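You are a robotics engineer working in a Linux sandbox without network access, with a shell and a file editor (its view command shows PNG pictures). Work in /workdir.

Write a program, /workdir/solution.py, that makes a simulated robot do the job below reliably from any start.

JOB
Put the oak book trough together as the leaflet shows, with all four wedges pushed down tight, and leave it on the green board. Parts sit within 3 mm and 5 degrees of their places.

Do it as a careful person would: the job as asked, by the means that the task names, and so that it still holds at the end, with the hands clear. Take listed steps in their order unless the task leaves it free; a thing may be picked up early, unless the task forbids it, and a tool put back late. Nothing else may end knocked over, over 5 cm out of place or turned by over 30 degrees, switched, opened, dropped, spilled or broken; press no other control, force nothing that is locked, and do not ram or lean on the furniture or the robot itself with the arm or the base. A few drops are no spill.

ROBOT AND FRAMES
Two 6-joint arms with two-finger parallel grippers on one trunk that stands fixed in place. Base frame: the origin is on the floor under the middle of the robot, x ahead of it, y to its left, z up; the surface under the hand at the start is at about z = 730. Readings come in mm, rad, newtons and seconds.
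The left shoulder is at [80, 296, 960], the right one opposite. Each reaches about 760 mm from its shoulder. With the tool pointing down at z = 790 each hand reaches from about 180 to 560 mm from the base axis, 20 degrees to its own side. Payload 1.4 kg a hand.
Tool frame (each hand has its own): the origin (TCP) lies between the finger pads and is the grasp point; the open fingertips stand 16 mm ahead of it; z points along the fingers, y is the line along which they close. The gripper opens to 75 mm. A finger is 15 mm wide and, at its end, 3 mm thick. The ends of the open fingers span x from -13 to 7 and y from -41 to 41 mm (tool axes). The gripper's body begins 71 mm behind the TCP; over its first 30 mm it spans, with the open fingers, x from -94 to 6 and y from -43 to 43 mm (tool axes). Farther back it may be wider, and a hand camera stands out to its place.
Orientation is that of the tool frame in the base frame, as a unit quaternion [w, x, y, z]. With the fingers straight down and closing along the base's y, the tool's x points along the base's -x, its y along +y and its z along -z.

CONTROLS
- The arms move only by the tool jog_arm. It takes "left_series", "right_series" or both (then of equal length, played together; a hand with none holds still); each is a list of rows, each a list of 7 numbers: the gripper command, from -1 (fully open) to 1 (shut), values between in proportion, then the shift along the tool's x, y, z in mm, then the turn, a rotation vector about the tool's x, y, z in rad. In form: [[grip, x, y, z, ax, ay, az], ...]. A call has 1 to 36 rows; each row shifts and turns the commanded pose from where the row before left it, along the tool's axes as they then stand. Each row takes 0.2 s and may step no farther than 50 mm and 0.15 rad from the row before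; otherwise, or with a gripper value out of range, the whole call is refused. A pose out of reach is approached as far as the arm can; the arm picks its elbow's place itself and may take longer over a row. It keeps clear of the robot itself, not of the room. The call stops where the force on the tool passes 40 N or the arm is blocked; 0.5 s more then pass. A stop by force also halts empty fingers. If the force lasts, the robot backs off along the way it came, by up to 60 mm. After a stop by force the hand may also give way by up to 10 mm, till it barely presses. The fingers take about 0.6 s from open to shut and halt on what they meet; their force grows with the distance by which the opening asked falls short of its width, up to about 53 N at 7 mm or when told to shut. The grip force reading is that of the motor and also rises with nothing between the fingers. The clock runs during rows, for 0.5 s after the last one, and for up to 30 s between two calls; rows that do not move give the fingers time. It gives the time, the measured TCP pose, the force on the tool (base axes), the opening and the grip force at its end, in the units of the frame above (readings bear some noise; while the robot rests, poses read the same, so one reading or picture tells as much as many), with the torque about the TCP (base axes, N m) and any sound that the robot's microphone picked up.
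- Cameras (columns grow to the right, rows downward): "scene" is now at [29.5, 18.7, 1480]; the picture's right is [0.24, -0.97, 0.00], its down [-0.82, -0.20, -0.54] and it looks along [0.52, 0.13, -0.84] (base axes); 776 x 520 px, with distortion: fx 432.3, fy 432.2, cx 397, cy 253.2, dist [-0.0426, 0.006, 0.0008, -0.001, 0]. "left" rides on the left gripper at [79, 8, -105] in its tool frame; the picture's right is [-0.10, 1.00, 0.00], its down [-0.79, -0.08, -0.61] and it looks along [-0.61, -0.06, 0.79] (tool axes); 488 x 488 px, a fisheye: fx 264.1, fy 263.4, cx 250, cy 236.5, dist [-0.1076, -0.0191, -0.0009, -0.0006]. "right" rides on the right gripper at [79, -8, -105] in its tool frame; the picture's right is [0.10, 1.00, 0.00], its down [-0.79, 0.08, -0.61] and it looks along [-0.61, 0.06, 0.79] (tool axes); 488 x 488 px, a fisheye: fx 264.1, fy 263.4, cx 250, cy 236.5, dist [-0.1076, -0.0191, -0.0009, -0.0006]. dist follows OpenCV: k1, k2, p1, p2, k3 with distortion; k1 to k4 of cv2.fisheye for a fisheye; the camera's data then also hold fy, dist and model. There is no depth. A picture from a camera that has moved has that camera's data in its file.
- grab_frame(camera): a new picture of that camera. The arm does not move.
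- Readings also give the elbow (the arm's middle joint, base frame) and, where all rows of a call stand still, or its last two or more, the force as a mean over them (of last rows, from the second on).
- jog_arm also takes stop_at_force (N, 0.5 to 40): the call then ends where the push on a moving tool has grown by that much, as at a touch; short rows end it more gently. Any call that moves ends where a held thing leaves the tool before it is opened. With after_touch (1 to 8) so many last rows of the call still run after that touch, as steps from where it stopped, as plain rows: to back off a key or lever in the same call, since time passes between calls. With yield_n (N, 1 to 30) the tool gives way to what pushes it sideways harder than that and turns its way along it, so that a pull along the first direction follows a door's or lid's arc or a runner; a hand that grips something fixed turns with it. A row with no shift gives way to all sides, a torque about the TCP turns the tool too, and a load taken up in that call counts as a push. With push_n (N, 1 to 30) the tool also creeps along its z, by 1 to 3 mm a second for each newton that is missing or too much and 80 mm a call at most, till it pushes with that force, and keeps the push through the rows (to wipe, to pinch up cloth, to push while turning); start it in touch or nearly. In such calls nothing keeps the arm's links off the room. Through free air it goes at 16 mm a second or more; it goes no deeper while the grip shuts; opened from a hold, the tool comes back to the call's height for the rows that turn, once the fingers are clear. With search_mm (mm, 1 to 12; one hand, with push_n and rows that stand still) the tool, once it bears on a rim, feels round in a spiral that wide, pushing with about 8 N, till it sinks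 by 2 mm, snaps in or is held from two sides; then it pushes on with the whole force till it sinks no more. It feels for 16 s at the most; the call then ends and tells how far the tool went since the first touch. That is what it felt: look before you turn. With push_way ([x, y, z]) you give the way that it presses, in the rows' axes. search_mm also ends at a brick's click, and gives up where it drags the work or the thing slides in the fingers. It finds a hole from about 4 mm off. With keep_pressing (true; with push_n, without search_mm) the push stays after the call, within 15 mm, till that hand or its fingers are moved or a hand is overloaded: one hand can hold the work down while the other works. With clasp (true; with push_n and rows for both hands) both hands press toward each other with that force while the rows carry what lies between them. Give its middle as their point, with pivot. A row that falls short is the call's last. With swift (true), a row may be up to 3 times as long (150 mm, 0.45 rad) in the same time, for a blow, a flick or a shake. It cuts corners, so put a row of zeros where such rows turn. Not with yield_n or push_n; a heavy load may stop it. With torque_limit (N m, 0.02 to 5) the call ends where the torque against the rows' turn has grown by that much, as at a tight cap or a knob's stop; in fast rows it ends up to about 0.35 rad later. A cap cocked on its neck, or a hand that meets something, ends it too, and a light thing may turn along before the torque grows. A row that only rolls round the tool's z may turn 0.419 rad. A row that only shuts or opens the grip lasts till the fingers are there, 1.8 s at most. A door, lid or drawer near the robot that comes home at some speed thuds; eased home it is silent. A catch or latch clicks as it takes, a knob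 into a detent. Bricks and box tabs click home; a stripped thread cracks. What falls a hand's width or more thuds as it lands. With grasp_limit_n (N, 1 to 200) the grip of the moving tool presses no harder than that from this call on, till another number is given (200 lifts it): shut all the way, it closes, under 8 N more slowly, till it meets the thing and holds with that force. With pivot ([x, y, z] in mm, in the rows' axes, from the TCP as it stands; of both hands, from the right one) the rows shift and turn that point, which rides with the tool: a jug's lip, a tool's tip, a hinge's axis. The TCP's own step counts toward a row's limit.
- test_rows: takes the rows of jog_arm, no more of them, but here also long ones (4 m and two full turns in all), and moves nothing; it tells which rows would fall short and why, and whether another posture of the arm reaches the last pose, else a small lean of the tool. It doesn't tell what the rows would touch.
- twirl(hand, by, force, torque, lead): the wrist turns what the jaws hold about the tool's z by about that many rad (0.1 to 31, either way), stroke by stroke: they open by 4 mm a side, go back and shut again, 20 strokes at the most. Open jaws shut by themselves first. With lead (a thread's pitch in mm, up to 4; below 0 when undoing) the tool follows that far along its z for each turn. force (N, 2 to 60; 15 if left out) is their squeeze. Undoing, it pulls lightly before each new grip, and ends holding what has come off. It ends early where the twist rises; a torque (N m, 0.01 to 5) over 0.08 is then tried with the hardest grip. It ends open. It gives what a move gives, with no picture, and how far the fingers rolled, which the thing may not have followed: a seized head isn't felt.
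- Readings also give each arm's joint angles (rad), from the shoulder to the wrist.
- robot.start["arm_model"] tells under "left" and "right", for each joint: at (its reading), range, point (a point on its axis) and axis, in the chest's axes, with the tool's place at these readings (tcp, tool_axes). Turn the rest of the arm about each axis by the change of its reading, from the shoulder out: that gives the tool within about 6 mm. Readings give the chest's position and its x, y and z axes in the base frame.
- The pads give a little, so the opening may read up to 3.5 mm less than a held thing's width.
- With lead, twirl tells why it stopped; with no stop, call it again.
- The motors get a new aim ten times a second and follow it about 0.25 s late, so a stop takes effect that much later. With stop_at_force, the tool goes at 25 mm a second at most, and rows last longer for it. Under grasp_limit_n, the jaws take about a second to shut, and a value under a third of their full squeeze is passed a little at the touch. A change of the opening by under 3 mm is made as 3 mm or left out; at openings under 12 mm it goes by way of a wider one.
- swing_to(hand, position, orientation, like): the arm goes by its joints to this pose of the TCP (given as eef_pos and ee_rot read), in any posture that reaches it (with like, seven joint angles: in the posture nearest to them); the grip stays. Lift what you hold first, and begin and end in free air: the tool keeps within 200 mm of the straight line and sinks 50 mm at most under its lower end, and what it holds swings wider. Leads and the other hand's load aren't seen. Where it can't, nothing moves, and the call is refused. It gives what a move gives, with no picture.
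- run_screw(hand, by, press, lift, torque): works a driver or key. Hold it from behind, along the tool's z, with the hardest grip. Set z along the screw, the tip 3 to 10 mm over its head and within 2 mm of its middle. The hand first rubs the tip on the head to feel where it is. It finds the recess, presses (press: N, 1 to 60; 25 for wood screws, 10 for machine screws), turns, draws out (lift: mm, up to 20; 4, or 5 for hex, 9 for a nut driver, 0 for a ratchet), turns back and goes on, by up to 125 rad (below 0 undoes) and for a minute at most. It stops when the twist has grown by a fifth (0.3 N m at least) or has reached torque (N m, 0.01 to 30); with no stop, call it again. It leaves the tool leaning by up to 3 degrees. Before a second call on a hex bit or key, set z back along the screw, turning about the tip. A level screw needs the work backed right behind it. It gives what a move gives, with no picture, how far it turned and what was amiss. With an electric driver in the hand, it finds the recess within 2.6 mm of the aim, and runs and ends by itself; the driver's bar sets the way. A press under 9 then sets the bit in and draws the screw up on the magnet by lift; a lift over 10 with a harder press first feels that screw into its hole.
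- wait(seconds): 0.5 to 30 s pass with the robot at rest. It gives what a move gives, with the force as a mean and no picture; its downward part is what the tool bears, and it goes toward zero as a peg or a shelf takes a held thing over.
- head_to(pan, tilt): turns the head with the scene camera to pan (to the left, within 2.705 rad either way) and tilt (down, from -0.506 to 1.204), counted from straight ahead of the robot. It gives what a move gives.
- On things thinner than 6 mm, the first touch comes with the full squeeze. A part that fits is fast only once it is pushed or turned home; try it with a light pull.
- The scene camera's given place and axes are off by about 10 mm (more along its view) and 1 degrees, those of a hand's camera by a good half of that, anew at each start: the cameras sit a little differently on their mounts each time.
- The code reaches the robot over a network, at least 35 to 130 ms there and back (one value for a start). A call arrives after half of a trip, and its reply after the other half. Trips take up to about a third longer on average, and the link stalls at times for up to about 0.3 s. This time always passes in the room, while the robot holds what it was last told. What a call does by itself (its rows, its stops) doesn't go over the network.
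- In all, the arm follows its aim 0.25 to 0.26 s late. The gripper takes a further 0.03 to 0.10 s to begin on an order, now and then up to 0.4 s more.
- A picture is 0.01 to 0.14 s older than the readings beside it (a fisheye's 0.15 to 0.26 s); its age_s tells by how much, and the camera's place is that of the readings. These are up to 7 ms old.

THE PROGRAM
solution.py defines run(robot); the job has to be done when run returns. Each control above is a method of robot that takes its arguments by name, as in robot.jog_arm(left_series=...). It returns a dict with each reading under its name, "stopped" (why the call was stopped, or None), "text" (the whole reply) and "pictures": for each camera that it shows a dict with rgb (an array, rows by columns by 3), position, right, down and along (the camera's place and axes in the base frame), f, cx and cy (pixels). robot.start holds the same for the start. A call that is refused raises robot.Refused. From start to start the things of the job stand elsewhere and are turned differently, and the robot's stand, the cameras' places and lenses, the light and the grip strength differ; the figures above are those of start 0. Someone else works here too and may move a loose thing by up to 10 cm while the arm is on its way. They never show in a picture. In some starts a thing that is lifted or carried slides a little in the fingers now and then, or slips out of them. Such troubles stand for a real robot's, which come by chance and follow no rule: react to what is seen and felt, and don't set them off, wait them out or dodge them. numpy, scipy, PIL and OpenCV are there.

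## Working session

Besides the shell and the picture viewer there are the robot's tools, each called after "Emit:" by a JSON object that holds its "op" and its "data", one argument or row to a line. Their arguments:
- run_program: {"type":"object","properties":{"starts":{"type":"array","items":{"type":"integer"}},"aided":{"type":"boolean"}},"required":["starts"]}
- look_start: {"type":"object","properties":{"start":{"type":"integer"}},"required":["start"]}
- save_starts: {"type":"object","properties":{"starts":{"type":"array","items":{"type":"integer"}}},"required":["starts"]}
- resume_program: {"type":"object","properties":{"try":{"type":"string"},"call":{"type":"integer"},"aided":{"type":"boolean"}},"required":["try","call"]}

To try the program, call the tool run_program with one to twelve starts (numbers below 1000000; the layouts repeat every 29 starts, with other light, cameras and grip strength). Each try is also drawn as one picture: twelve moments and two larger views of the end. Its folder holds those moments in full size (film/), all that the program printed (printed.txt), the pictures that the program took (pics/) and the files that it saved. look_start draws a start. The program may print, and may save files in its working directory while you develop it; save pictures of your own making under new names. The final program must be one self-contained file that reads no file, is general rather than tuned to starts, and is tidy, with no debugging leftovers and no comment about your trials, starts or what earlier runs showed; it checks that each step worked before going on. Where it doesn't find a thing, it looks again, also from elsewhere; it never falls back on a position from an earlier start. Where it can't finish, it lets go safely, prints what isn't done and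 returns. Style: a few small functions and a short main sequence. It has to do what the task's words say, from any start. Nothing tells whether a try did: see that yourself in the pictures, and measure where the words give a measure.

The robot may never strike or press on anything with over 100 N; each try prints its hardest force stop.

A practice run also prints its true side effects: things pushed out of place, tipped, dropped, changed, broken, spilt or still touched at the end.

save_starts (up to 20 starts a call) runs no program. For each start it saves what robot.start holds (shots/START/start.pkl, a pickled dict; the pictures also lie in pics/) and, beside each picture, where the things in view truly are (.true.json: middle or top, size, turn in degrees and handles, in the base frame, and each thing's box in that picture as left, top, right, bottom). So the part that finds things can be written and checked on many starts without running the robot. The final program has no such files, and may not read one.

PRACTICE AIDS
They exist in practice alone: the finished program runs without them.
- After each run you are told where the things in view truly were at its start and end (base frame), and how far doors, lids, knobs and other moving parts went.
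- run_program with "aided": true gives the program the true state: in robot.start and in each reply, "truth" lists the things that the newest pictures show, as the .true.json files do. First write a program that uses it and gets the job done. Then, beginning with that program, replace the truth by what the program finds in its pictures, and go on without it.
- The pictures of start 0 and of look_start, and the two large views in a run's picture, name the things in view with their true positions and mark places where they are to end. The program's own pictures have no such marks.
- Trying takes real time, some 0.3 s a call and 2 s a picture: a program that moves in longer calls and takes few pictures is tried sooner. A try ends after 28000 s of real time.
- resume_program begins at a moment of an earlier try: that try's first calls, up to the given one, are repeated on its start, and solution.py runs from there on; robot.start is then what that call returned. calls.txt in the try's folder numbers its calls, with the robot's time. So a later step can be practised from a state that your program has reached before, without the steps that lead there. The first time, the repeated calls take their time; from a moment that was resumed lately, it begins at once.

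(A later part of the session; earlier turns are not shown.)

```bash
cd /workdir; cat src/j_wedge.py src/z_main.py; cat dev/hooks.py dev/build.py dev/res.py dev/dbg.py dev/lib.py
```

```text
# ---------------------------------------------------------------- wedges

LOW_GRASP = shift(0, -7, 42.5) @ tool(-90, -45)
HEAD_GRASP = {side: shift(0, 11 * side, 66) @ tool(-90 * side, 45) for side in (1, -1)}


def wedge_poses(T, kind, side):
    """The tool poses that it takes to wedge a bar that lies at pose T."""
    tight = T @ slot_of(kind, side) @ HEAD_GRASP[side]
    return [T @ slot_of(kind, side, -20) @ shift(y=25 * side) @ HEAD_GRASP[side], tight, tight @ shift(z=-65)]


def move_block(bench, T):
    fetch(bench, bench.right, bench.block)
    put_down(bench, bench.right, T)


def draw_wedge(bench):
    """The right hand draws the nearest wedge from the block; it first turns the block its way where it has to."""
    right, block = bench.right, bench.block
    wedges = sorted((w for w in bench.wedges if bench.host(w) is block), key=lambda w: w.at[0])
    holds = [LOW_GRASP if side > 0 else HEAD_GRASP[side] for side in (1, -1) for bar in bench.bars if not bench.wedge_in(bar, side)]

    def ratings(T):
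        for wedge, grasp in zip(wedges, holds):
            P = T @ inv(block.T) @ wedge.T @ grasp
            yield from ease(bench, right, [P, P @ shift(z=-65), shift(z=40) @ P], 22, block.family())
    if min(ratings(block.T)) < 0.5:
        fetch(bench, right, block)
        if bench.block_home is None:
            bench.block_home = flat(block.T)
        place, _ = choose(spots(bench, block, (-8, -16, -24, -35, 0)),
                          lambda T: itertools.chain(ratings(T), ease(bench, right, [carry_to(right, T) @ shift(z=-back) for back in (0, 33)], 68)))
        move_block(bench, place)
    take(bench, right, wedges[0], holds[0])
    del bench.joints[wedges[0]]
    lift(bench, right, 40)


def lay_by(bench, bar):
    """The left hand lays the work down where it can get at the bar's left slot."""
    left, end = bench.left, bench.ends[0]

    def ratings(T):
        return ease(bench, left, wedge_poses(T @ inv(end.T) @ bar.T, bar.name, 1), 22, end.lineage()[-1].family())
    if left.load is end or min(ratings(end.T)) < 0.2:
        fetch(bench, left, end)
        place, _ = choose(spots(bench, end, (0, 10, 20)), lambda T: itertools.chain(
            (1.5 * r for r in ratings(resting(bench, end, T))), ease(bench, left, [carry_to(left, resting(bench, end, T))])))
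        put_down(bench, left, place)


def hand_over(bench, giver, taker):
    """The taker gets the wedge by its head, from whichever side the giver leaves free."""
    wedge, grasp = giver.load, HEAD_GRASP[taker.sign]
    holds = [spin(Z, turn) @ inv(wedge.T) @ giver.T for turn in (0, 180)]
    places = [(bench.board.T @ shift(x, y, z) @ spin(Z, yaw), hold) for yaw in (0, 20, -20, 50, -50, 90, -90) for z in (70, 110, 160)
              for hold in holds if hold[:3, 2] @ grasp[:3, 2] < 0.4
              for x in (-40, 0, -80, 40, -130) for y in (-100, -60, -140, -20, -180, 20, 60, -220)]

    def ratings(option):
        T, hold = option
        yield from ease(bench, giver, [T @ hold, T @ hold @ shift(z=-45)])
        yield from ease(bench, taker, [T @ grasp, T @ grasp @ shift(z=-65)], 22, [wedge])
    (place, hold), _ = choose(places, ratings)
    wedge.place(giver.T @ inv(hold))
    make_way(bench, taker, place @ hold)
    travel(bench, giver, place @ hold)
    bench.look(giver)
    check_hold(giver)
    take(bench, taker, wedge, grasp)
    taker.standing = False
    release(bench, giver)


def supply_wedge(bench, hand, bar):
    """Gets a wedge into the hand, held by its head: one that is already loose, else one from the block."""
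    giver = bench.other(hand)
    if hand.load in bench.wedges and off_by(hand, hand.load.T @ HEAD_GRASP[hand.sign]) > 15:
        set_aside(bench, hand)
    loose = [w for w in bench.wedges if w not in bench.joints]
    if not loose:
        draw_wedge(bench)
    elif not any(h.load in loose for h in bench.hands):
        fetch(bench, giver, loose[0])
        lift(bench, giver, 40)
    if hand.load not in bench.wedges:
        if hand is bench.left:
            lay_by(bench, bar)
        hand_over(bench, giver, hand)


def start_wedge(bench, hand, bar):
    """Starts the wedge that the hand holds into the bar's slot on its side."""
    side = hand.sign

    def target(depth):
        return bar.T @ slot_of(bar.name, side, depth, ENTRY - sunk(bar, bench.ends[side < 0], side))
    make_way(bench, bench.other(hand), carry_to(hand, target(-20)))
    travel(bench, hand, carry_to(hand, target(-20) @ shift(y=25 * side)))
    bench.look(hand)
    hand.glide(carry_to(hand, target(-10) @ shift(y=4 * side)), 6)
    feed(bench, hand, target, (0, 0, 0), -Z, WEDGE_AIM, [hand])
    bench.joints[hand.load] = bar, slot_of(bar.name, side)
    hand.glide(carry_to(hand, target(27)), 3)
    bench.look(hand)


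def drive(bench, hand, bar):
    """Pushes the held wedge down its slot, leaning a little toward the trough so as not to tip it."""
    wedge = hand.load
    for newtons in (7, 13, 18):
        hand.glide(carry_to(hand, bar.T @ slot_of(bar.name, hand.sign)), 3)
        hand.push(apply(wedge.T, (0, 0, 58)), newtons * flat(bar.T)[:3, :3] @ (0, -0.14 * hand.sign, -1))
        bench.look(hand)
        check_hold(hand)
        if newtons > 10 and bench.short_of_home(wedge)[2] < 0.7:
            break


def fasten(bench, hand, bar):
    """Wedges the bar tight on the hand's side."""
    wedge = bench.wedge_in(bar, hand.sign)
    if wedge:
        if hand.load:
            set_aside(bench, hand)
        take(bench, hand, wedge, HEAD_GRASP[hand.sign])
    else:
        supply_wedge(bench, hand, bar)
        wedge = hand.load
        start_wedge(bench, hand, bar)
    drive(bench, hand, bar)
    release(bench, hand)
    if gauge(bench, wedge) < 2:
        bench.tight.append(wedge)


# ---------------------------------------------------------------- the job


def open_steps(bench):
    """What is still to do, in the leaflet's order: words, function and arguments."""
    (left, right), (shelf, rail), right_end = bench.hands, bench.bars, bench.ends[1]
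    order = [(shelf, None), (shelf, left), (rail, None), (rail, left), (right_end, None), (shelf, right), (rail, right)]
    if right_end in bench.joints:  # the left wedges work loose while the bars hang on them, so they get a second push
        order.sort(key=lambda step: step[1] is left)
    for part, hand in order:
        if hand and bench.wedge_in(part, hand.sign) not in bench.tight:
            yield f"wedging the {part.name} on the {hand.side}", fasten, hand, part
        elif not hand and (part not in bench.joints or shortfall(bench, part) > 3.5):
            yield f"putting the {part.name} on", join, part
    home = bench.block_home
    if home is not None and (norm(bench.block.at - home[:3, 3]) > 25 or abs(heading(inv(home) @ bench.block.T)) > 18):
        yield "putting the wedge block back", move_block, home


def get_clear(bench, hand, keep):
    """Takes a hand away from the work. It keeps what it holds only if told to, and only in free air."""
    if hand.load and hand.opening < hand.width - 4.5:
        hand.load = None
        bench.relink()
    if hand.load in bench.joints:
        release(bench, hand)
    elif hand.load and (hand.standing or not keep):
        set_aside(bench, hand)
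    elif not hand.load and clearance(bench, hand, hand.T) < 25:
        hand.set_opening(hand.opening + 14)
        hand.glide(hand.T @ shift(z=-40))
    park(bench, hand)


def recover(bench, lost, afresh):
    """Clears the view and finds again what is not where it was thought to be."""
    for hand in sorted(bench.hands, key=lambda h: bool(h.load)):
        get_clear(bench, hand, not afresh and hand.load not in lost)
    find_again(bench, lost)


def assemble(bench):
    """Does the open steps one after the other, and takes stock after any trouble."""
    tries, lost, troubled = collections.Counter(), [], False
    while steps := list(open_steps(bench)):
        words, step, *arguments = steps[0]
        tries[words] += 1
        if tries[words] > 6:
            raise Trouble(f"{words} fails again and again")
        try:
            if troubled:
                recover(bench, lost, tries[words] > 3)
                lost, troubled = [], False
                tries[words] -= 1
            else:
                step(bench, *arguments)
        except Trouble as trouble:
            print(f"While {words}: {trouble}")
            lost, troubled = lost + [trouble.part] * bool(trouble.part), True


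def run(robot):
    bench = Bench(robot)
    try:
        survey(bench)
        assemble(bench)
    except (Trouble, robot.Refused) as trouble:
        print("Stopped:", trouble)
    for hand in (bench.right, bench.left):
        try:
            get_clear(bench, hand, keep=False)
        except (Trouble, robot.Refused):
            hand.set_opening(75)
    print("Not done: " + "; ".join(words) if (words := [s[0] for s in open_steps(bench)]) else "The trough is together and wedged.")


# ======== DEV HOOKS
import sys, pickle, time as _time, base64 as _b64
_count=[0]; CAP=[1150,4]
class _Cap(Exception): pass
_look=Bench.look; _view=Bench.view; _views=[]
def _v(self,camera):
    r=self.robot.grab_frame(camera=camera.name); v=View(r["pictures"][camera.name],camera); _views.append(v)
    tr=r.get('truth') or []
    for t in (tr['things'] if isinstance(tr,dict) else tr):
        k=t['name']; c=np.array(t.get('centre',t.get('top')),float); old=_TR.setdefault(k,[])
        if not any(norm(c-o)<0.6 for o in old[-12:]):
            old.append(c); print(_count[0],_now(self),k,c,t.get('size'),t.get('yaw'),file=_TL,flush=True)
    if camera.name=='scene' and sys._getframe(1).f_code.co_name not in('look','<listcomp>'): pickle.dump((encode(self,([],{})),[('scene',{**v.lens,'rgb':cv2.imencode('.png',v.lens['rgb'])[1]})]),open('s%03d.pkl'%_count[0],'wb'))
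    return v
_TR={}; _TL=open('truth.txt','w')
Bench.view=_v
_LOG=open('log.txt','w')
def log(*a): print(*a,file=_LOG,flush=True)
def _dump(self,tag=''):
    for v in _views:
        im=overlay(v,[self.board]+self.parts,self.blockers(),2)
        if v.fisheye: im=im[::-1,::-1]
        cv2.imwrite('v%03d_%s.jpg'%(_count[0],v.camera.name),im[:,:,::-1],[1,85])
    _views.clear(); _count[0]+=1
def _now(b): return max(h.reply['time_s'] for h in b.hands)
def _l(self,*hands,**k):
    if _now(self)>CAP[0]: log('CAP'); raise _Cap()
    b={h:h.T for h in (*self.hands,self.head)}; state=encode(self,(hands,k)); t=_time.process_time(); s=_look(self,*hands,**k)
    pickle.dump((state,[(v.camera.name,{**v.lens,'rgb':cv2.imencode('.png',v.lens['rgb'])[1]}) for v in _views]),open('k%03d.pkl'%_count[0],'wb'))
    log('  look',_count[0],'t=%.0f'%_now(self),'(%.1fs)'%(_time.process_time()-t),'%.2f'%s,*[h.name[0]+str((gap(b[h],h.T)*[1,1,1,57,57,57]).round(1)) for h in hands],' '.join('%s%.2f/%d'%(p.name[0],p.found,p.in_view) for p in self.parts if p.in_view>10))
    _dump(self); return s
Bench.look=_l
def checkpoint(bench,name):
    bench.robot.wait(seconds=0.51)
    pickle.dump(encode(bench),open('cp_%s.pkl'%name,'wb'))
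    log('checkpoint',name,'t=',_now(bench))
def restore(robot,blob):
    return decode(pickle.loads(_b64.b64decode(blob)),robot)[0]
_upd=Hand.update; _JL=open('joints.txt','w')
def _u(self,reply):
    _upd(self,reply); s=self.side
    print(s,reply['time_s'],*joints_for(s,self.aim)[0].round(5),*self.q.round(5),*reply[s+'_ft_force'],*reply[s+'_torque'],self.opening,reply[s+'_finger_force'],file=_JL,flush=True)
    if 'text' in reply and any(w in reply['text'] for w in ('sound','click','thud','heard')): log('  SOUND',reply['time_s'],[l for l in reply['text'].split('\n') if any(w in l for w in ('sound','click','thud','heard'))])
Hand.update=_u
def _wrap(name):
    f=globals()[name]
    def g(*a,**k):
        log(name,*[x.name if isinstance(x,Thing) else x for x in a if isinstance(x,(Thing,int,float,str))]); return f(*a,**k)
    globals()[name]=g
for _n in ('take','lift','release','put_down','join','hand_over','lay_by','set_wedge','recover','park','fasten','draw_wedge','drive','start_wedge','level','start_end','set_aside','find_again','search','supply_wedge','move_block','bring_together','feed'):
    if _n in globals(): _wrap(_n)
_choose=choose
def choose(o,r):
    t=_time.process_time(); x=_choose(o,r)
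    if sys._getframe(2).f_code.co_name=='ratings' or (sys._getframe(1).f_code.co_name=='travel' and x[1]>0.9): return x
    log('  choose',sys._getframe(1).f_code.co_name,show(x[0]) if isinstance(x[0],np.ndarray) and x[0].shape==(4,4) else '','%.2f (%.1fs)'%(x[1],_time.process_time()-t)); return x
_misfit=misfit
def misfit(*a):
    m=_misfit(*a)
    if sys._getframe(1).f_code.co_name=='miss_at' or sys._getframe(2).f_code.co_name in('drive',): log('    misfit',m)
    return m
def _state(b):
    o=[]
    for bar in b.bars:
        if bar in b.joints:
            o.append('%s L%.1f %s'%(bar.name[0],ENTRY-sunk(bar,b.ends[0],1),misfit(bar,b.ends[0].T@seat_of(bar.name),(0,-TIP,0))[[0,2]].round(1)))
            if b.ends[1] in b.joints or b.right.load is b.ends[1]: o.append('R%.1f'%(ENTRY-sunk(bar,b.ends[1],-1)))
    o+=['w%s%+d %.1f'%(bar.name[0],s,b.short_of_home(w)[2]) for bar in b.bars for s in(1,-1) if (w:=b.wedge_in(bar,s))]
    return 'tilt %.1f '%np.degrees(b.ends[0].T[2,1])+' '.join(o)
_l0=Bench.look
def _l2(self,*e):
    s=_l0(self,*e)
    if self.shelf in self.joints and sys._getframe(1).f_code.co_name in('join','drive','release','level','start_wedge','come_near','miss_at'): log('      ',_state(self))
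    return s
Bench.look=_l2
_gauge=gauge
def gauge(b,w):
    g=_gauge(b,w); log('    gauge %.1f'%g,'%.2f/%d'%(w.found,w.in_view),b.short_of_home(w)); return g
_search=search
def search(b,v,p):
    r=_search(b,v,p); log('    found',r,'%.2f'%p.found,show(p.T)); return r
_print=print; _tr=[0]
def print(*a,**k):
    _print(*a,**k)
    if not k:
        log('PRINT',*a)
        if str(a[0]).startswith('While'):
            _tr[0]+=1
            if _tr[0]>CAP[1]: raise _Cap()
def _cp(name):
    f=globals()[name]
    def g(b,*a):
        f(b,*a); _cp.n+=1; checkpoint(b,str(_cp.n))
    globals()[name]=g
_cp.n=0; _cp('join'); _cp('fasten')
_run=run
def run(robot):
    try: _run(robot)
    except _Cap: _print('cap')
import sys,glob,base64
# build.py [test.py [checkpoint.pkl]] ; no args: the clean final program
src=''.join(open(f).read() for f in sorted(glob.glob('/workdir/src/[a-z]_*.py')))
if len(sys.argv)>1:
    src+='\n'+open('/workdir/dev/dbg.py').read()+open('/workdir/dev/hooks.py').read()
    if len(sys.argv)>2: src+='\nBLOB=%r\n'%base64.b64encode(open(sys.argv[2],'rb').read())
    src+=open(sys.argv[1]).read()
open('/workdir/solution.py','w').write(src); compile(src,'solution.py','exec')
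import sys,pickle,subprocess
# res.py RUN LOOKNO|cpname test.py : builds a solution that resumes; prints the call number
run,what,test=sys.argv[1:4]; import glob,re
d=glob.glob('/workdir/runs/%03d_*'%int(run))[0]
log=open(d+'/log.txt').read()
if what.isdigit():
    state=pickle.load(open(d+'/k%03d.pkl'%int(what),'rb'))[0]
else: state=pickle.load(open(d+'/cp_%s.pkl'%what,'rb'))
pickle.dump(state,open('/tmp/state.pkl','wb'))
t=max(o['reply']['time_s'] for n,o in state[0] if n=='Hand')
calls=[l.split() for l in open(d+'/calls.txt')]
c=[x for x in calls if abs(float(x[1])-t)<0.051 and x[3]!='grab_frame']
subprocess.run(['python3','/workdir/dev/build.py',test,'/tmp/state.pkl'])
print(d.split('/')[-1],'call',c)
def overlay(view, things, blockers=(), scale=2, crop=None):
    im=cv2.resize(view.lens['rgb'],None,fx=scale,fy=scale,interpolation=cv2.INTER_CUBIC)
    solid=[(t.T,t.shape) for t in [*things,*blockers]]
    for t in things:
        idx,outl=visible_edges(view,t,solid)
        if not len(idx): continue
        pts,miss,rate,w=match_edges(view,t,idx,outl,2)
        px=(view.project(pts)[0]+.5)*scale-.5
        for p,m,ww,o in zip(px,miss,w,outl):
            col=(255,0,0) if ww<.05 or abs(m)>1.3 else ((0,255,255) if o else (0,0,255))
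            cv2.circle(im,(int(round(p[0]*16)),int(round(p[1]*16))),12 if scale<3 else 16,col,-1,cv2.LINE_AA,4)
    if crop is not None: im=im[crop[1]*scale:crop[3]*scale,crop[0]*scale:crop[2]*scale]
    return im
def show(T): return np.r_[T[:3,3],np.degrees(rotvec(T))].round(2)
np.set_printoptions(precision=2, suppress=True, linewidth=170)
def encode(bench,extra=None):
    objs=[bench]; shapes={**SHAPES,**FINGERS,'palm':PALM}
    def enc(x):
        if x is bench.robot: return ('@r',0)
        if isinstance(x,View): return None
        if isinstance(x,(Thing,Bench)):
            if not any(o is x for o in objs): objs.append(x)
            return ('@o',[i for i,o in enumerate(objs) if o is x][0])
        if isinstance(x,Shape): return ('@s',[k for k,v in shapes.items() if v is x][0])
        if isinstance(x,(list,tuple)): return type(x)(enc(y) for y in x)
        if isinstance(x,dict): return {enc(k):enc(v) for k,v in x.items() if not(isinstance(k,str) and k in('pictures','text','truth'))}
        if isinstance(x,np.ndarray): return x.copy()
        return x
    out=[]; ex=enc(extra)
    while len(out)<len(objs): o=objs[len(out)]; out.append((type(o).__name__,enc(o.__dict__)))
    return out,ex
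def decode(state,robot):
    data,ex=state; objs=[object.__new__(globals()[n]) for n,_ in data]; shapes={**SHAPES,**FINGERS,'palm':PALM}
    def dec(x):
        if isinstance(x,tuple) and len(x)==2 and isinstance(x[0],str) and x[0] in('@o','@s','@r'): return objs[x[1]] if x[0]=='@o' else robot if x[0]=='@r' else shapes[x[1]]
        if isinstance(x,(list,tuple)): return type(x)(dec(y) for y in x)
        if isinstance(x,dict): return {dec(k):dec(v) for k,v in x.items()}
        if isinstance(x,np.ndarray): return x.copy()
        return x
    for o,(_,d) in zip(objs,data): o.__dict__.update(dec(d))
    return objs[0],dec(ex)
import glob, pickle, sys, json, time
sys.path.insert(0,'/workdir/dev')
from mont import mont
for _f in sorted(glob.glob('/workdir/src/[a-y]_*.py'))+['/workdir/dev/dbg.py','/workdir/dev/calib.py']:
    exec(compile(open(_f).read(),_f,'exec'))
def truth_things(tr):
    out=[]
    for t in tr:
        k={'green board':'board','trough shelf':'shelf','trough rail':'rail','trough end':'end','dark wedge':'wedge','wedge block':'block'}.get(t['name'])
        if k:
            c=np.array(t.get('centre',t.get('top')),float); c[2]={'board':740,'shelf':749,'rail':762,'end':740,'wedge':745,'block':740}[k]
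            out.append(Thing(k,pose(c,[0,0,np.radians(t['yaw']+90)]),SHAPES[k]))
    return out
class FakeRobot:
    def __init__(s,pics): s.pics={n:{**p,'rgb':cv2.imdecode(p['rgb'],1)} for n,p in pics}
    def grab_frame(s,camera): return {'pictures':s.pics}
def load_look(path):
    state,pics=pickle.load(open(path,'rb')); r=FakeRobot(pics)
    b,(hands,k)=decode(state,r); return b,hands,k
def draw(b,hands,out='/tmp/a.png',scale=2,crop=None):
    ims=[overlay(b.view(getattr(h,'camera',h)),[b.board]+b.parts,b.blockers(),scale)[::-1,::-1] for h in hands]
    if crop: ims=[im[crop[1]*scale:crop[3]*scale,crop[0]*scale:crop[2]*scale] for im in ims]
    mont([np.ascontiguousarray(i) for i in ims],out,2)
```

```bash
cd /workdir; cp -r src /tmp/src_030; cat dev/werr.py dev/dry.py; cat /tmp/t9.py; head -30 runs/030_start44/truth.txt; nproc; for d in runs/030_*; do echo $d $(grep -c jog_arm $d/calls.txt) $(grep -c grab_frame $d/calls.txt) $(tail -1 $d/calls.txt | cut -c1-40); done
```

```text
# werr.py rundir n0 n1 : estimate minus truth (base axes), re-running each look
exec(open('/workdir/dev/lib.py').read())
import re
NAMES={'trough shelf':'shelf','trough rail':'rail','trough end':'end','dark wedge':'wedge','wedge block':'block'}
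CEN={'shelf':(0,0,0),'rail':(0,0,0),'end':(0,0,67.5),'wedge':(0,0,32),'block':(0,0,15)}
def truth(d):
    out=[]
    for l in open(d+'/truth.txt'):
        m=re.match(r'(\d+) (\S+) (.*?) \[(.*?)\] \[.*?\] (\S+)',l)
        if m and m[3] in NAMES: out.append((int(m[1]),NAMES[m[3]],np.array(m[4].split(),float),float(m[5])))
    return out
def true_of(tr,n,p):
    c=apply(p.T,CEN[p.name]); o=[(k,x,y) for k,nm,x,y in tr if k<=n and nm==p.name and norm(x-c)<(19 if p.name=='wedge' else 40)]
    if not o: return None,None,c
    k=o[-1][0]; o=min((q for q in o if q[0]==k),key=lambda q:norm(q[1]-c)); return o[0],o[1],c
if __name__=='__main__':
    d=sys.argv[1]; tr=truth(d)
    for n in range(int(sys.argv[2]),int(sys.argv[3])+1):
        try: b,hands,k=load_look('%s/k%03d.pkl'%(d,n))
        except FileNotFoundError: continue
        b.look(*hands); s='%d %s'%(n,''.join(h.name[0] for h in hands))
        ws=[w for w in b.wedges if b.host(w) is not b.block]
        for p in [b.shelf,b.ends[0]]+ws:
            k,x,c=true_of(tr,n,p)
            if x is not None: s+=' %s%s%s'%(p.name[0],'*' if k==n else ' ',(c-x).round(1))
        for h in b.hands:
            if h.load in b.wedges: s+=' | %s hold %s'%(h.side[0],show(inv(h.load.T)@h.T@inv(pose(turn=(HEAD_GRASP[h.sign] if h is b.left or len(b.joints)>6 else LOW_GRASP)[:3,:3]))).round(1))
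        print(s)
# ideal-robot dry run: checks the planning for reach and collisions
exec(open('/workdir/dev/lib.py').read())
exec(compile(open('/workdir/src/z_main.py').read(),'z_main','exec'))
B=pickle.load(open('/workdir/dev/boards.pkl','rb'))
V=len(sys.argv)==2
_print=print
def print(*a,**k):
    if a[0] in('Stopped:',) or str(a[0]).startswith(('While','Not done')): S['w'].append(' '.join(map(str,a)).upper())
    elif not str(a[0]).startswith('The trough'): _print(*a,**k)
class Dry:
    Refused=KeyError
    def __init__(s,k): s.start=pickle.load(open('/workdir/shots/%d/start.pkl'%k,'rb'))
S={}
def setq(h,q):
    h.q=np.array(q); h.place(h.pose_at(h.q))
    for s,f in h.fingers.items(): f.place(h.T@shift(y=s*h.opening/2))
def ctx():
    f=sys._getframe(2); n=[]
    while f:
        if f.f_code.co_name not in('glide','follow','<module>','run','<lambda>','settle','dry','assemble','fasten','supply_wedge'): n.append(f.f_code.co_name)
        f=f.f_back
    return '/'.join(n[::-1])
def reach(h,path): return min(min(joints_for(h.side,links(h.side,q)[-1])[1],(q-LOW).min(),(HIGH-q).min()) for q in path)
def follow(h,path):
    b=S['b']; c=ctx(); S['t']+=0.2*len(path)+0.9
    m=reach(h,path)
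    skip=[]
    contact=not c.endswith('travel')
    if contact and h.load: skip=list(h.load.family())
    g=min(clearance(b,h,h.pose_at(q),skip=skip,alone=contact and 'hand_over' in c) for q in path)
    if V: print('  %-50s %s n=%d reach %.2f gap %.1f'%(c,h.side[0],len(path),m,g),show(h.pose_at(path[-1]))[:3].round())
    if m<0.055: S['w'].append('%s %s reach %.2f'%(c,h.side[0],m))
    if g<(0.5 if c.endswith(('drive','release','take')) else 2.5 if contact else 4) and not (c.endswith('release') and len(path)==1) and not c.endswith('draw_wedge/take'): S['w'].append('%s %s gap %.1f'%(c,h.side[0],g))
    setq(h,path[-1])
    if 'event' in S: S['event'](b,h,c)
Hand.follow=follow
def play(h,path):
    S['t']+=0.2*len(path)+0.7; m=reach(h,path)
    g=min((TRUNK.distance(c)-r).min() for c,r in (h.balls(links(h.side,q)[-1],h.opening) for q in path))
    if m<0.02 or g<3: S['w'].append('push %s reach %.2f trunk %.0f'%(h.side[0],m,g))
Hand.play=play
def settle(h,T,*a,**k): S['t']+=2; follow(h,[h.joints(T)[0]])
Hand.settle=settle
def setop(h,mm):
    f=sys._getframe(1); S['t']+=1.2
    h.opening=max(mm,width_at(f.f_locals['part'],f.f_locals['grasp'])-1) if f.f_code.co_name=='take' else min(mm,75); setq(h,h.q)
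Hand.set_opening=setop
def look(b,*hands):
    b.relink(); S['t']+=0.7; S['p']+=len(hands); b.views=[None]
    for p in b.parts: p.found=1
    if b.ends[1] in b.joints and not b.left.load and not b.right.load:
        e=b.ends[0]; mo=flat(e.T)@inv(e.T); root=e.lineage()[-1]; root.place(mo@root.T); b.ends[1].place(e.T@seat_of('end'))
    return 1
Bench.look=look
def gauge(b,w): return b.short_of_home(w)[2]
def find_again(b,lost): rejoin(b)
def survey(b):
    S['b']=b; T=B[S['k']]; b.board.place(T)
    for p,P in zip(b.parts,(shift(35,0,9),shift(-105,0,22),shift(30,245),shift(30,-245),shift(0,-335))): p.place(T@P)
    for h in b.hands: setq(h,h.joints(shift(290,440*h.sign,1000)@tool(-45*h.sign,25))[0])
    if 'tweak' in S: S['tweak'](b)
_choose=choose
def choose(o,r):
    x=_choose(o,r); c=sys._getframe(1).f_code.co_name
    if sys._getframe(2).f_code.co_name=='ratings': return x
    if V: print('   choose',c,'%.2f'%x[1],show(inv(S['b'].board.T)@(x[0][0] if c=='hand_over' else x[0])).round() if c not in('best_grasp','travel','make_way') else '')
    if x[1]<0.5 and c!='best_grasp': S['w'].append('choose %s %.2f'%(c,x[1]))
    return x
_take=take
def take(b,h,p,g):
    if p.name=='rail': S['pitch']=round(np.degrees(np.arccos(-(p.T@g)[2,2])))
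    _take(b,h,p,g)
def dry(k):
    S.update(k=k,t=0,p=0,w=[]); t=time.time()
    run(Dry(k))
    _print(k,B[k][:2,3].round(),'t=%d pics=%d cpu=%d rail %s'%(S['t'],S['p'],time.time()-t,S.get('pitch')),'; '.join(dict.fromkeys(S['w'])),flush=True)
if __name__=='__main__':
    for k in (map(int,sys.argv[1:]) if sys.argv[1:] else range(29)): dry(k)
import pickle,glob,time,runpy,cv2,numpy as np
src=open('/workdir/solution.py').read()+'''
def run(robot):
    b=Bench(robot); b.board.place(shift(440,-30,740))
    for p,P in zip(b.parts,(shift(35,0,9),shift(-105,0,22),shift(30,245),shift(30,-245),shift(0,-335))): p.place(b.board.T@P)
    b.look(b.left); b.look(b.left,b.right,b.head); b.view(b.head.camera); checkpoint(b,'x')
    b.joints[b.shelf]=b.seats(b.shelf)[0]; b.joints[b.wedges[0]]=b.shelf,slot_of('shelf',1); b.relink()
    def join():
        b.look(b.left)
    join(); gauge(b,b.wedges[0]); search(b,b.views[0],b.rail)
    b.joints[b.ends[1]]=b.seats(b.ends[1])[0]; b.joints[b.rail]=b.seats(b.rail)[0]; join()
    try: find_again(b,[b.rail])
    except Trouble as e: print('While',e)
'''
open('/tmp/w/s2.py','w').write(src)
G=runpy.run_path('/tmp/w/s2.py'); globals().update({k:v for k,v in G.items() if k!='print'})
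exec(open('/tmp/t8.py').read().split('\n',2)[2].split('r=Fake(4)')[0])
r=Fake(4); t=time.time(); runpy.run_path('/tmp/w/s2.py')['run'](r); print(time.time()-t)
0 13.2 green board [382.  92. 740.] [760.0, 330.0] -89.0
0 13.2 trough shelf [417.  93. 749.] [328.0, 58.0, 18.0] -89.0
0 13.2 trough rail [277.  90. 762.] [328.0, 18.0, 44.0] -89.0
0 13.2 trough end [406. 338. 808.] [18.0, 140.0, 135.0] -89.0
0 13.2 dark wedge [ 329. -244.  777.] [17.0, 8.0, 64.0] -89.0
0 13.2 dark wedge [ 369. -243.  777.] [17.0, 8.0, 64.0] -89.0
0 13.2 trough end [ 417. -152.  808.] [18.0, 140.0, 135.0] -89.0
0 13.2 dark wedge [ 409. -242.  777.] [17.0, 8.0, 64.0] -89.0
0 13.2 dark wedge [ 449. -241.  777.] [17.0, 8.0, 64.0] -89.0
0 13.2 turned knob [ 525. -562.  923.] [29.0, 29.0, 34.0] -90.0
0 13.2 split spindle [ 514. -485.  812.] [13.0, 13.0, 148.0] -90.0
0 13.2 spindle [ 525. -610.  826.] [13.0, 13.0, 148.0] -90.0
0 13.2 wedge block [ 389. -243.  755.] [44.0, 170.0, 30.0] -89.0
0 13.2 split spindle [ 566. -485.  812.] [13.0, 13.0, 148.0] 10.0
0 13.2 top rail [ 525. -680.  896.] [270.0, 26.0, 20.0] -90.0
0 13.2 spindle [ 525. -657.  826.] [13.0, 13.0, 148.0] -90.0
0 32.0 book trough parts board [382.  92. 735.] [760.0, 330.0, 10.0] -89.0
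0 32.0 book trough leaflet [696. 169. 863.] [420.0, 193.0, 265.0] -95.0
4 48.3 trough shelf [415.  92. 765.] [328.0, 58.0, 18.0] -89.0
7 62.5 trough shelf [415.  91. 765.] [328.0, 58.0, 18.0] -89.0
8 68.5 trough shelf [419.  50. 880.] [328.0, 58.0, 18.0] -89.0
8 68.5 trough end [407. 338. 817.] [18.0, 140.0, 135.0] -89.0
9 71.4 trough shelf [419.  50. 881.] [328.0, 58.0, 18.0] -89.0
9 71.4 trough end [374. 256. 811.] [18.0, 140.0, 135.0] -79.0
10 74.9 trough end [376. 254. 809.] [18.0, 140.0, 135.0] -78.0
11 82.9 trough shelf [395.  61. 777.] [328.0, 58.0, 18.0] -78.0
12 85.3 trough shelf [395.  69. 781.] [328.0, 58.0, 18.0] -78.0
13 94.2 trough shelf [389.  77. 781.] [328.0, 58.0, 18.0] -79.0
13 94.2 trough end [376. 254. 808.] [18.0, 140.0, 135.0] -78.0
14 106.1 trough shelf [388.  90. 781.] [328.0, 58.0, 18.0] -79.0
2
runs/030_start40 710 328 1044 1150.4 s jog_arm
runs/030_start41 498 246 755 974.2 s jog_arm
runs/030_start42 353 138 498 602.4 s jog_arm
runs/030_start43 647 372 1026 1150.2 s jog_arm
runs/030_start44 396 106 504 765.4 s grab_frame
runs/030_start45 200 76 278 344.5 s grab_frame
runs/030_start46 582 285 876 1127.0 s jog_arm
runs/030_start47 739 307 1053 1150.4 s jog_arm
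runs/030_start48 248 98 352 460.4 s jog_arm
runs/030_start49 560 260 831 985.2 s jog_arm
runs/030_start50 302 108 417 517.9 s jog_arm
runs/030_start51 278 100 385 479.0 s jog_arm
```

```bash
cd /workdir; diff -rq src /tmp/src_030 && echo same; ls runs | tail -3
```

```text
same
030_start49
030_start50
030_start51
```

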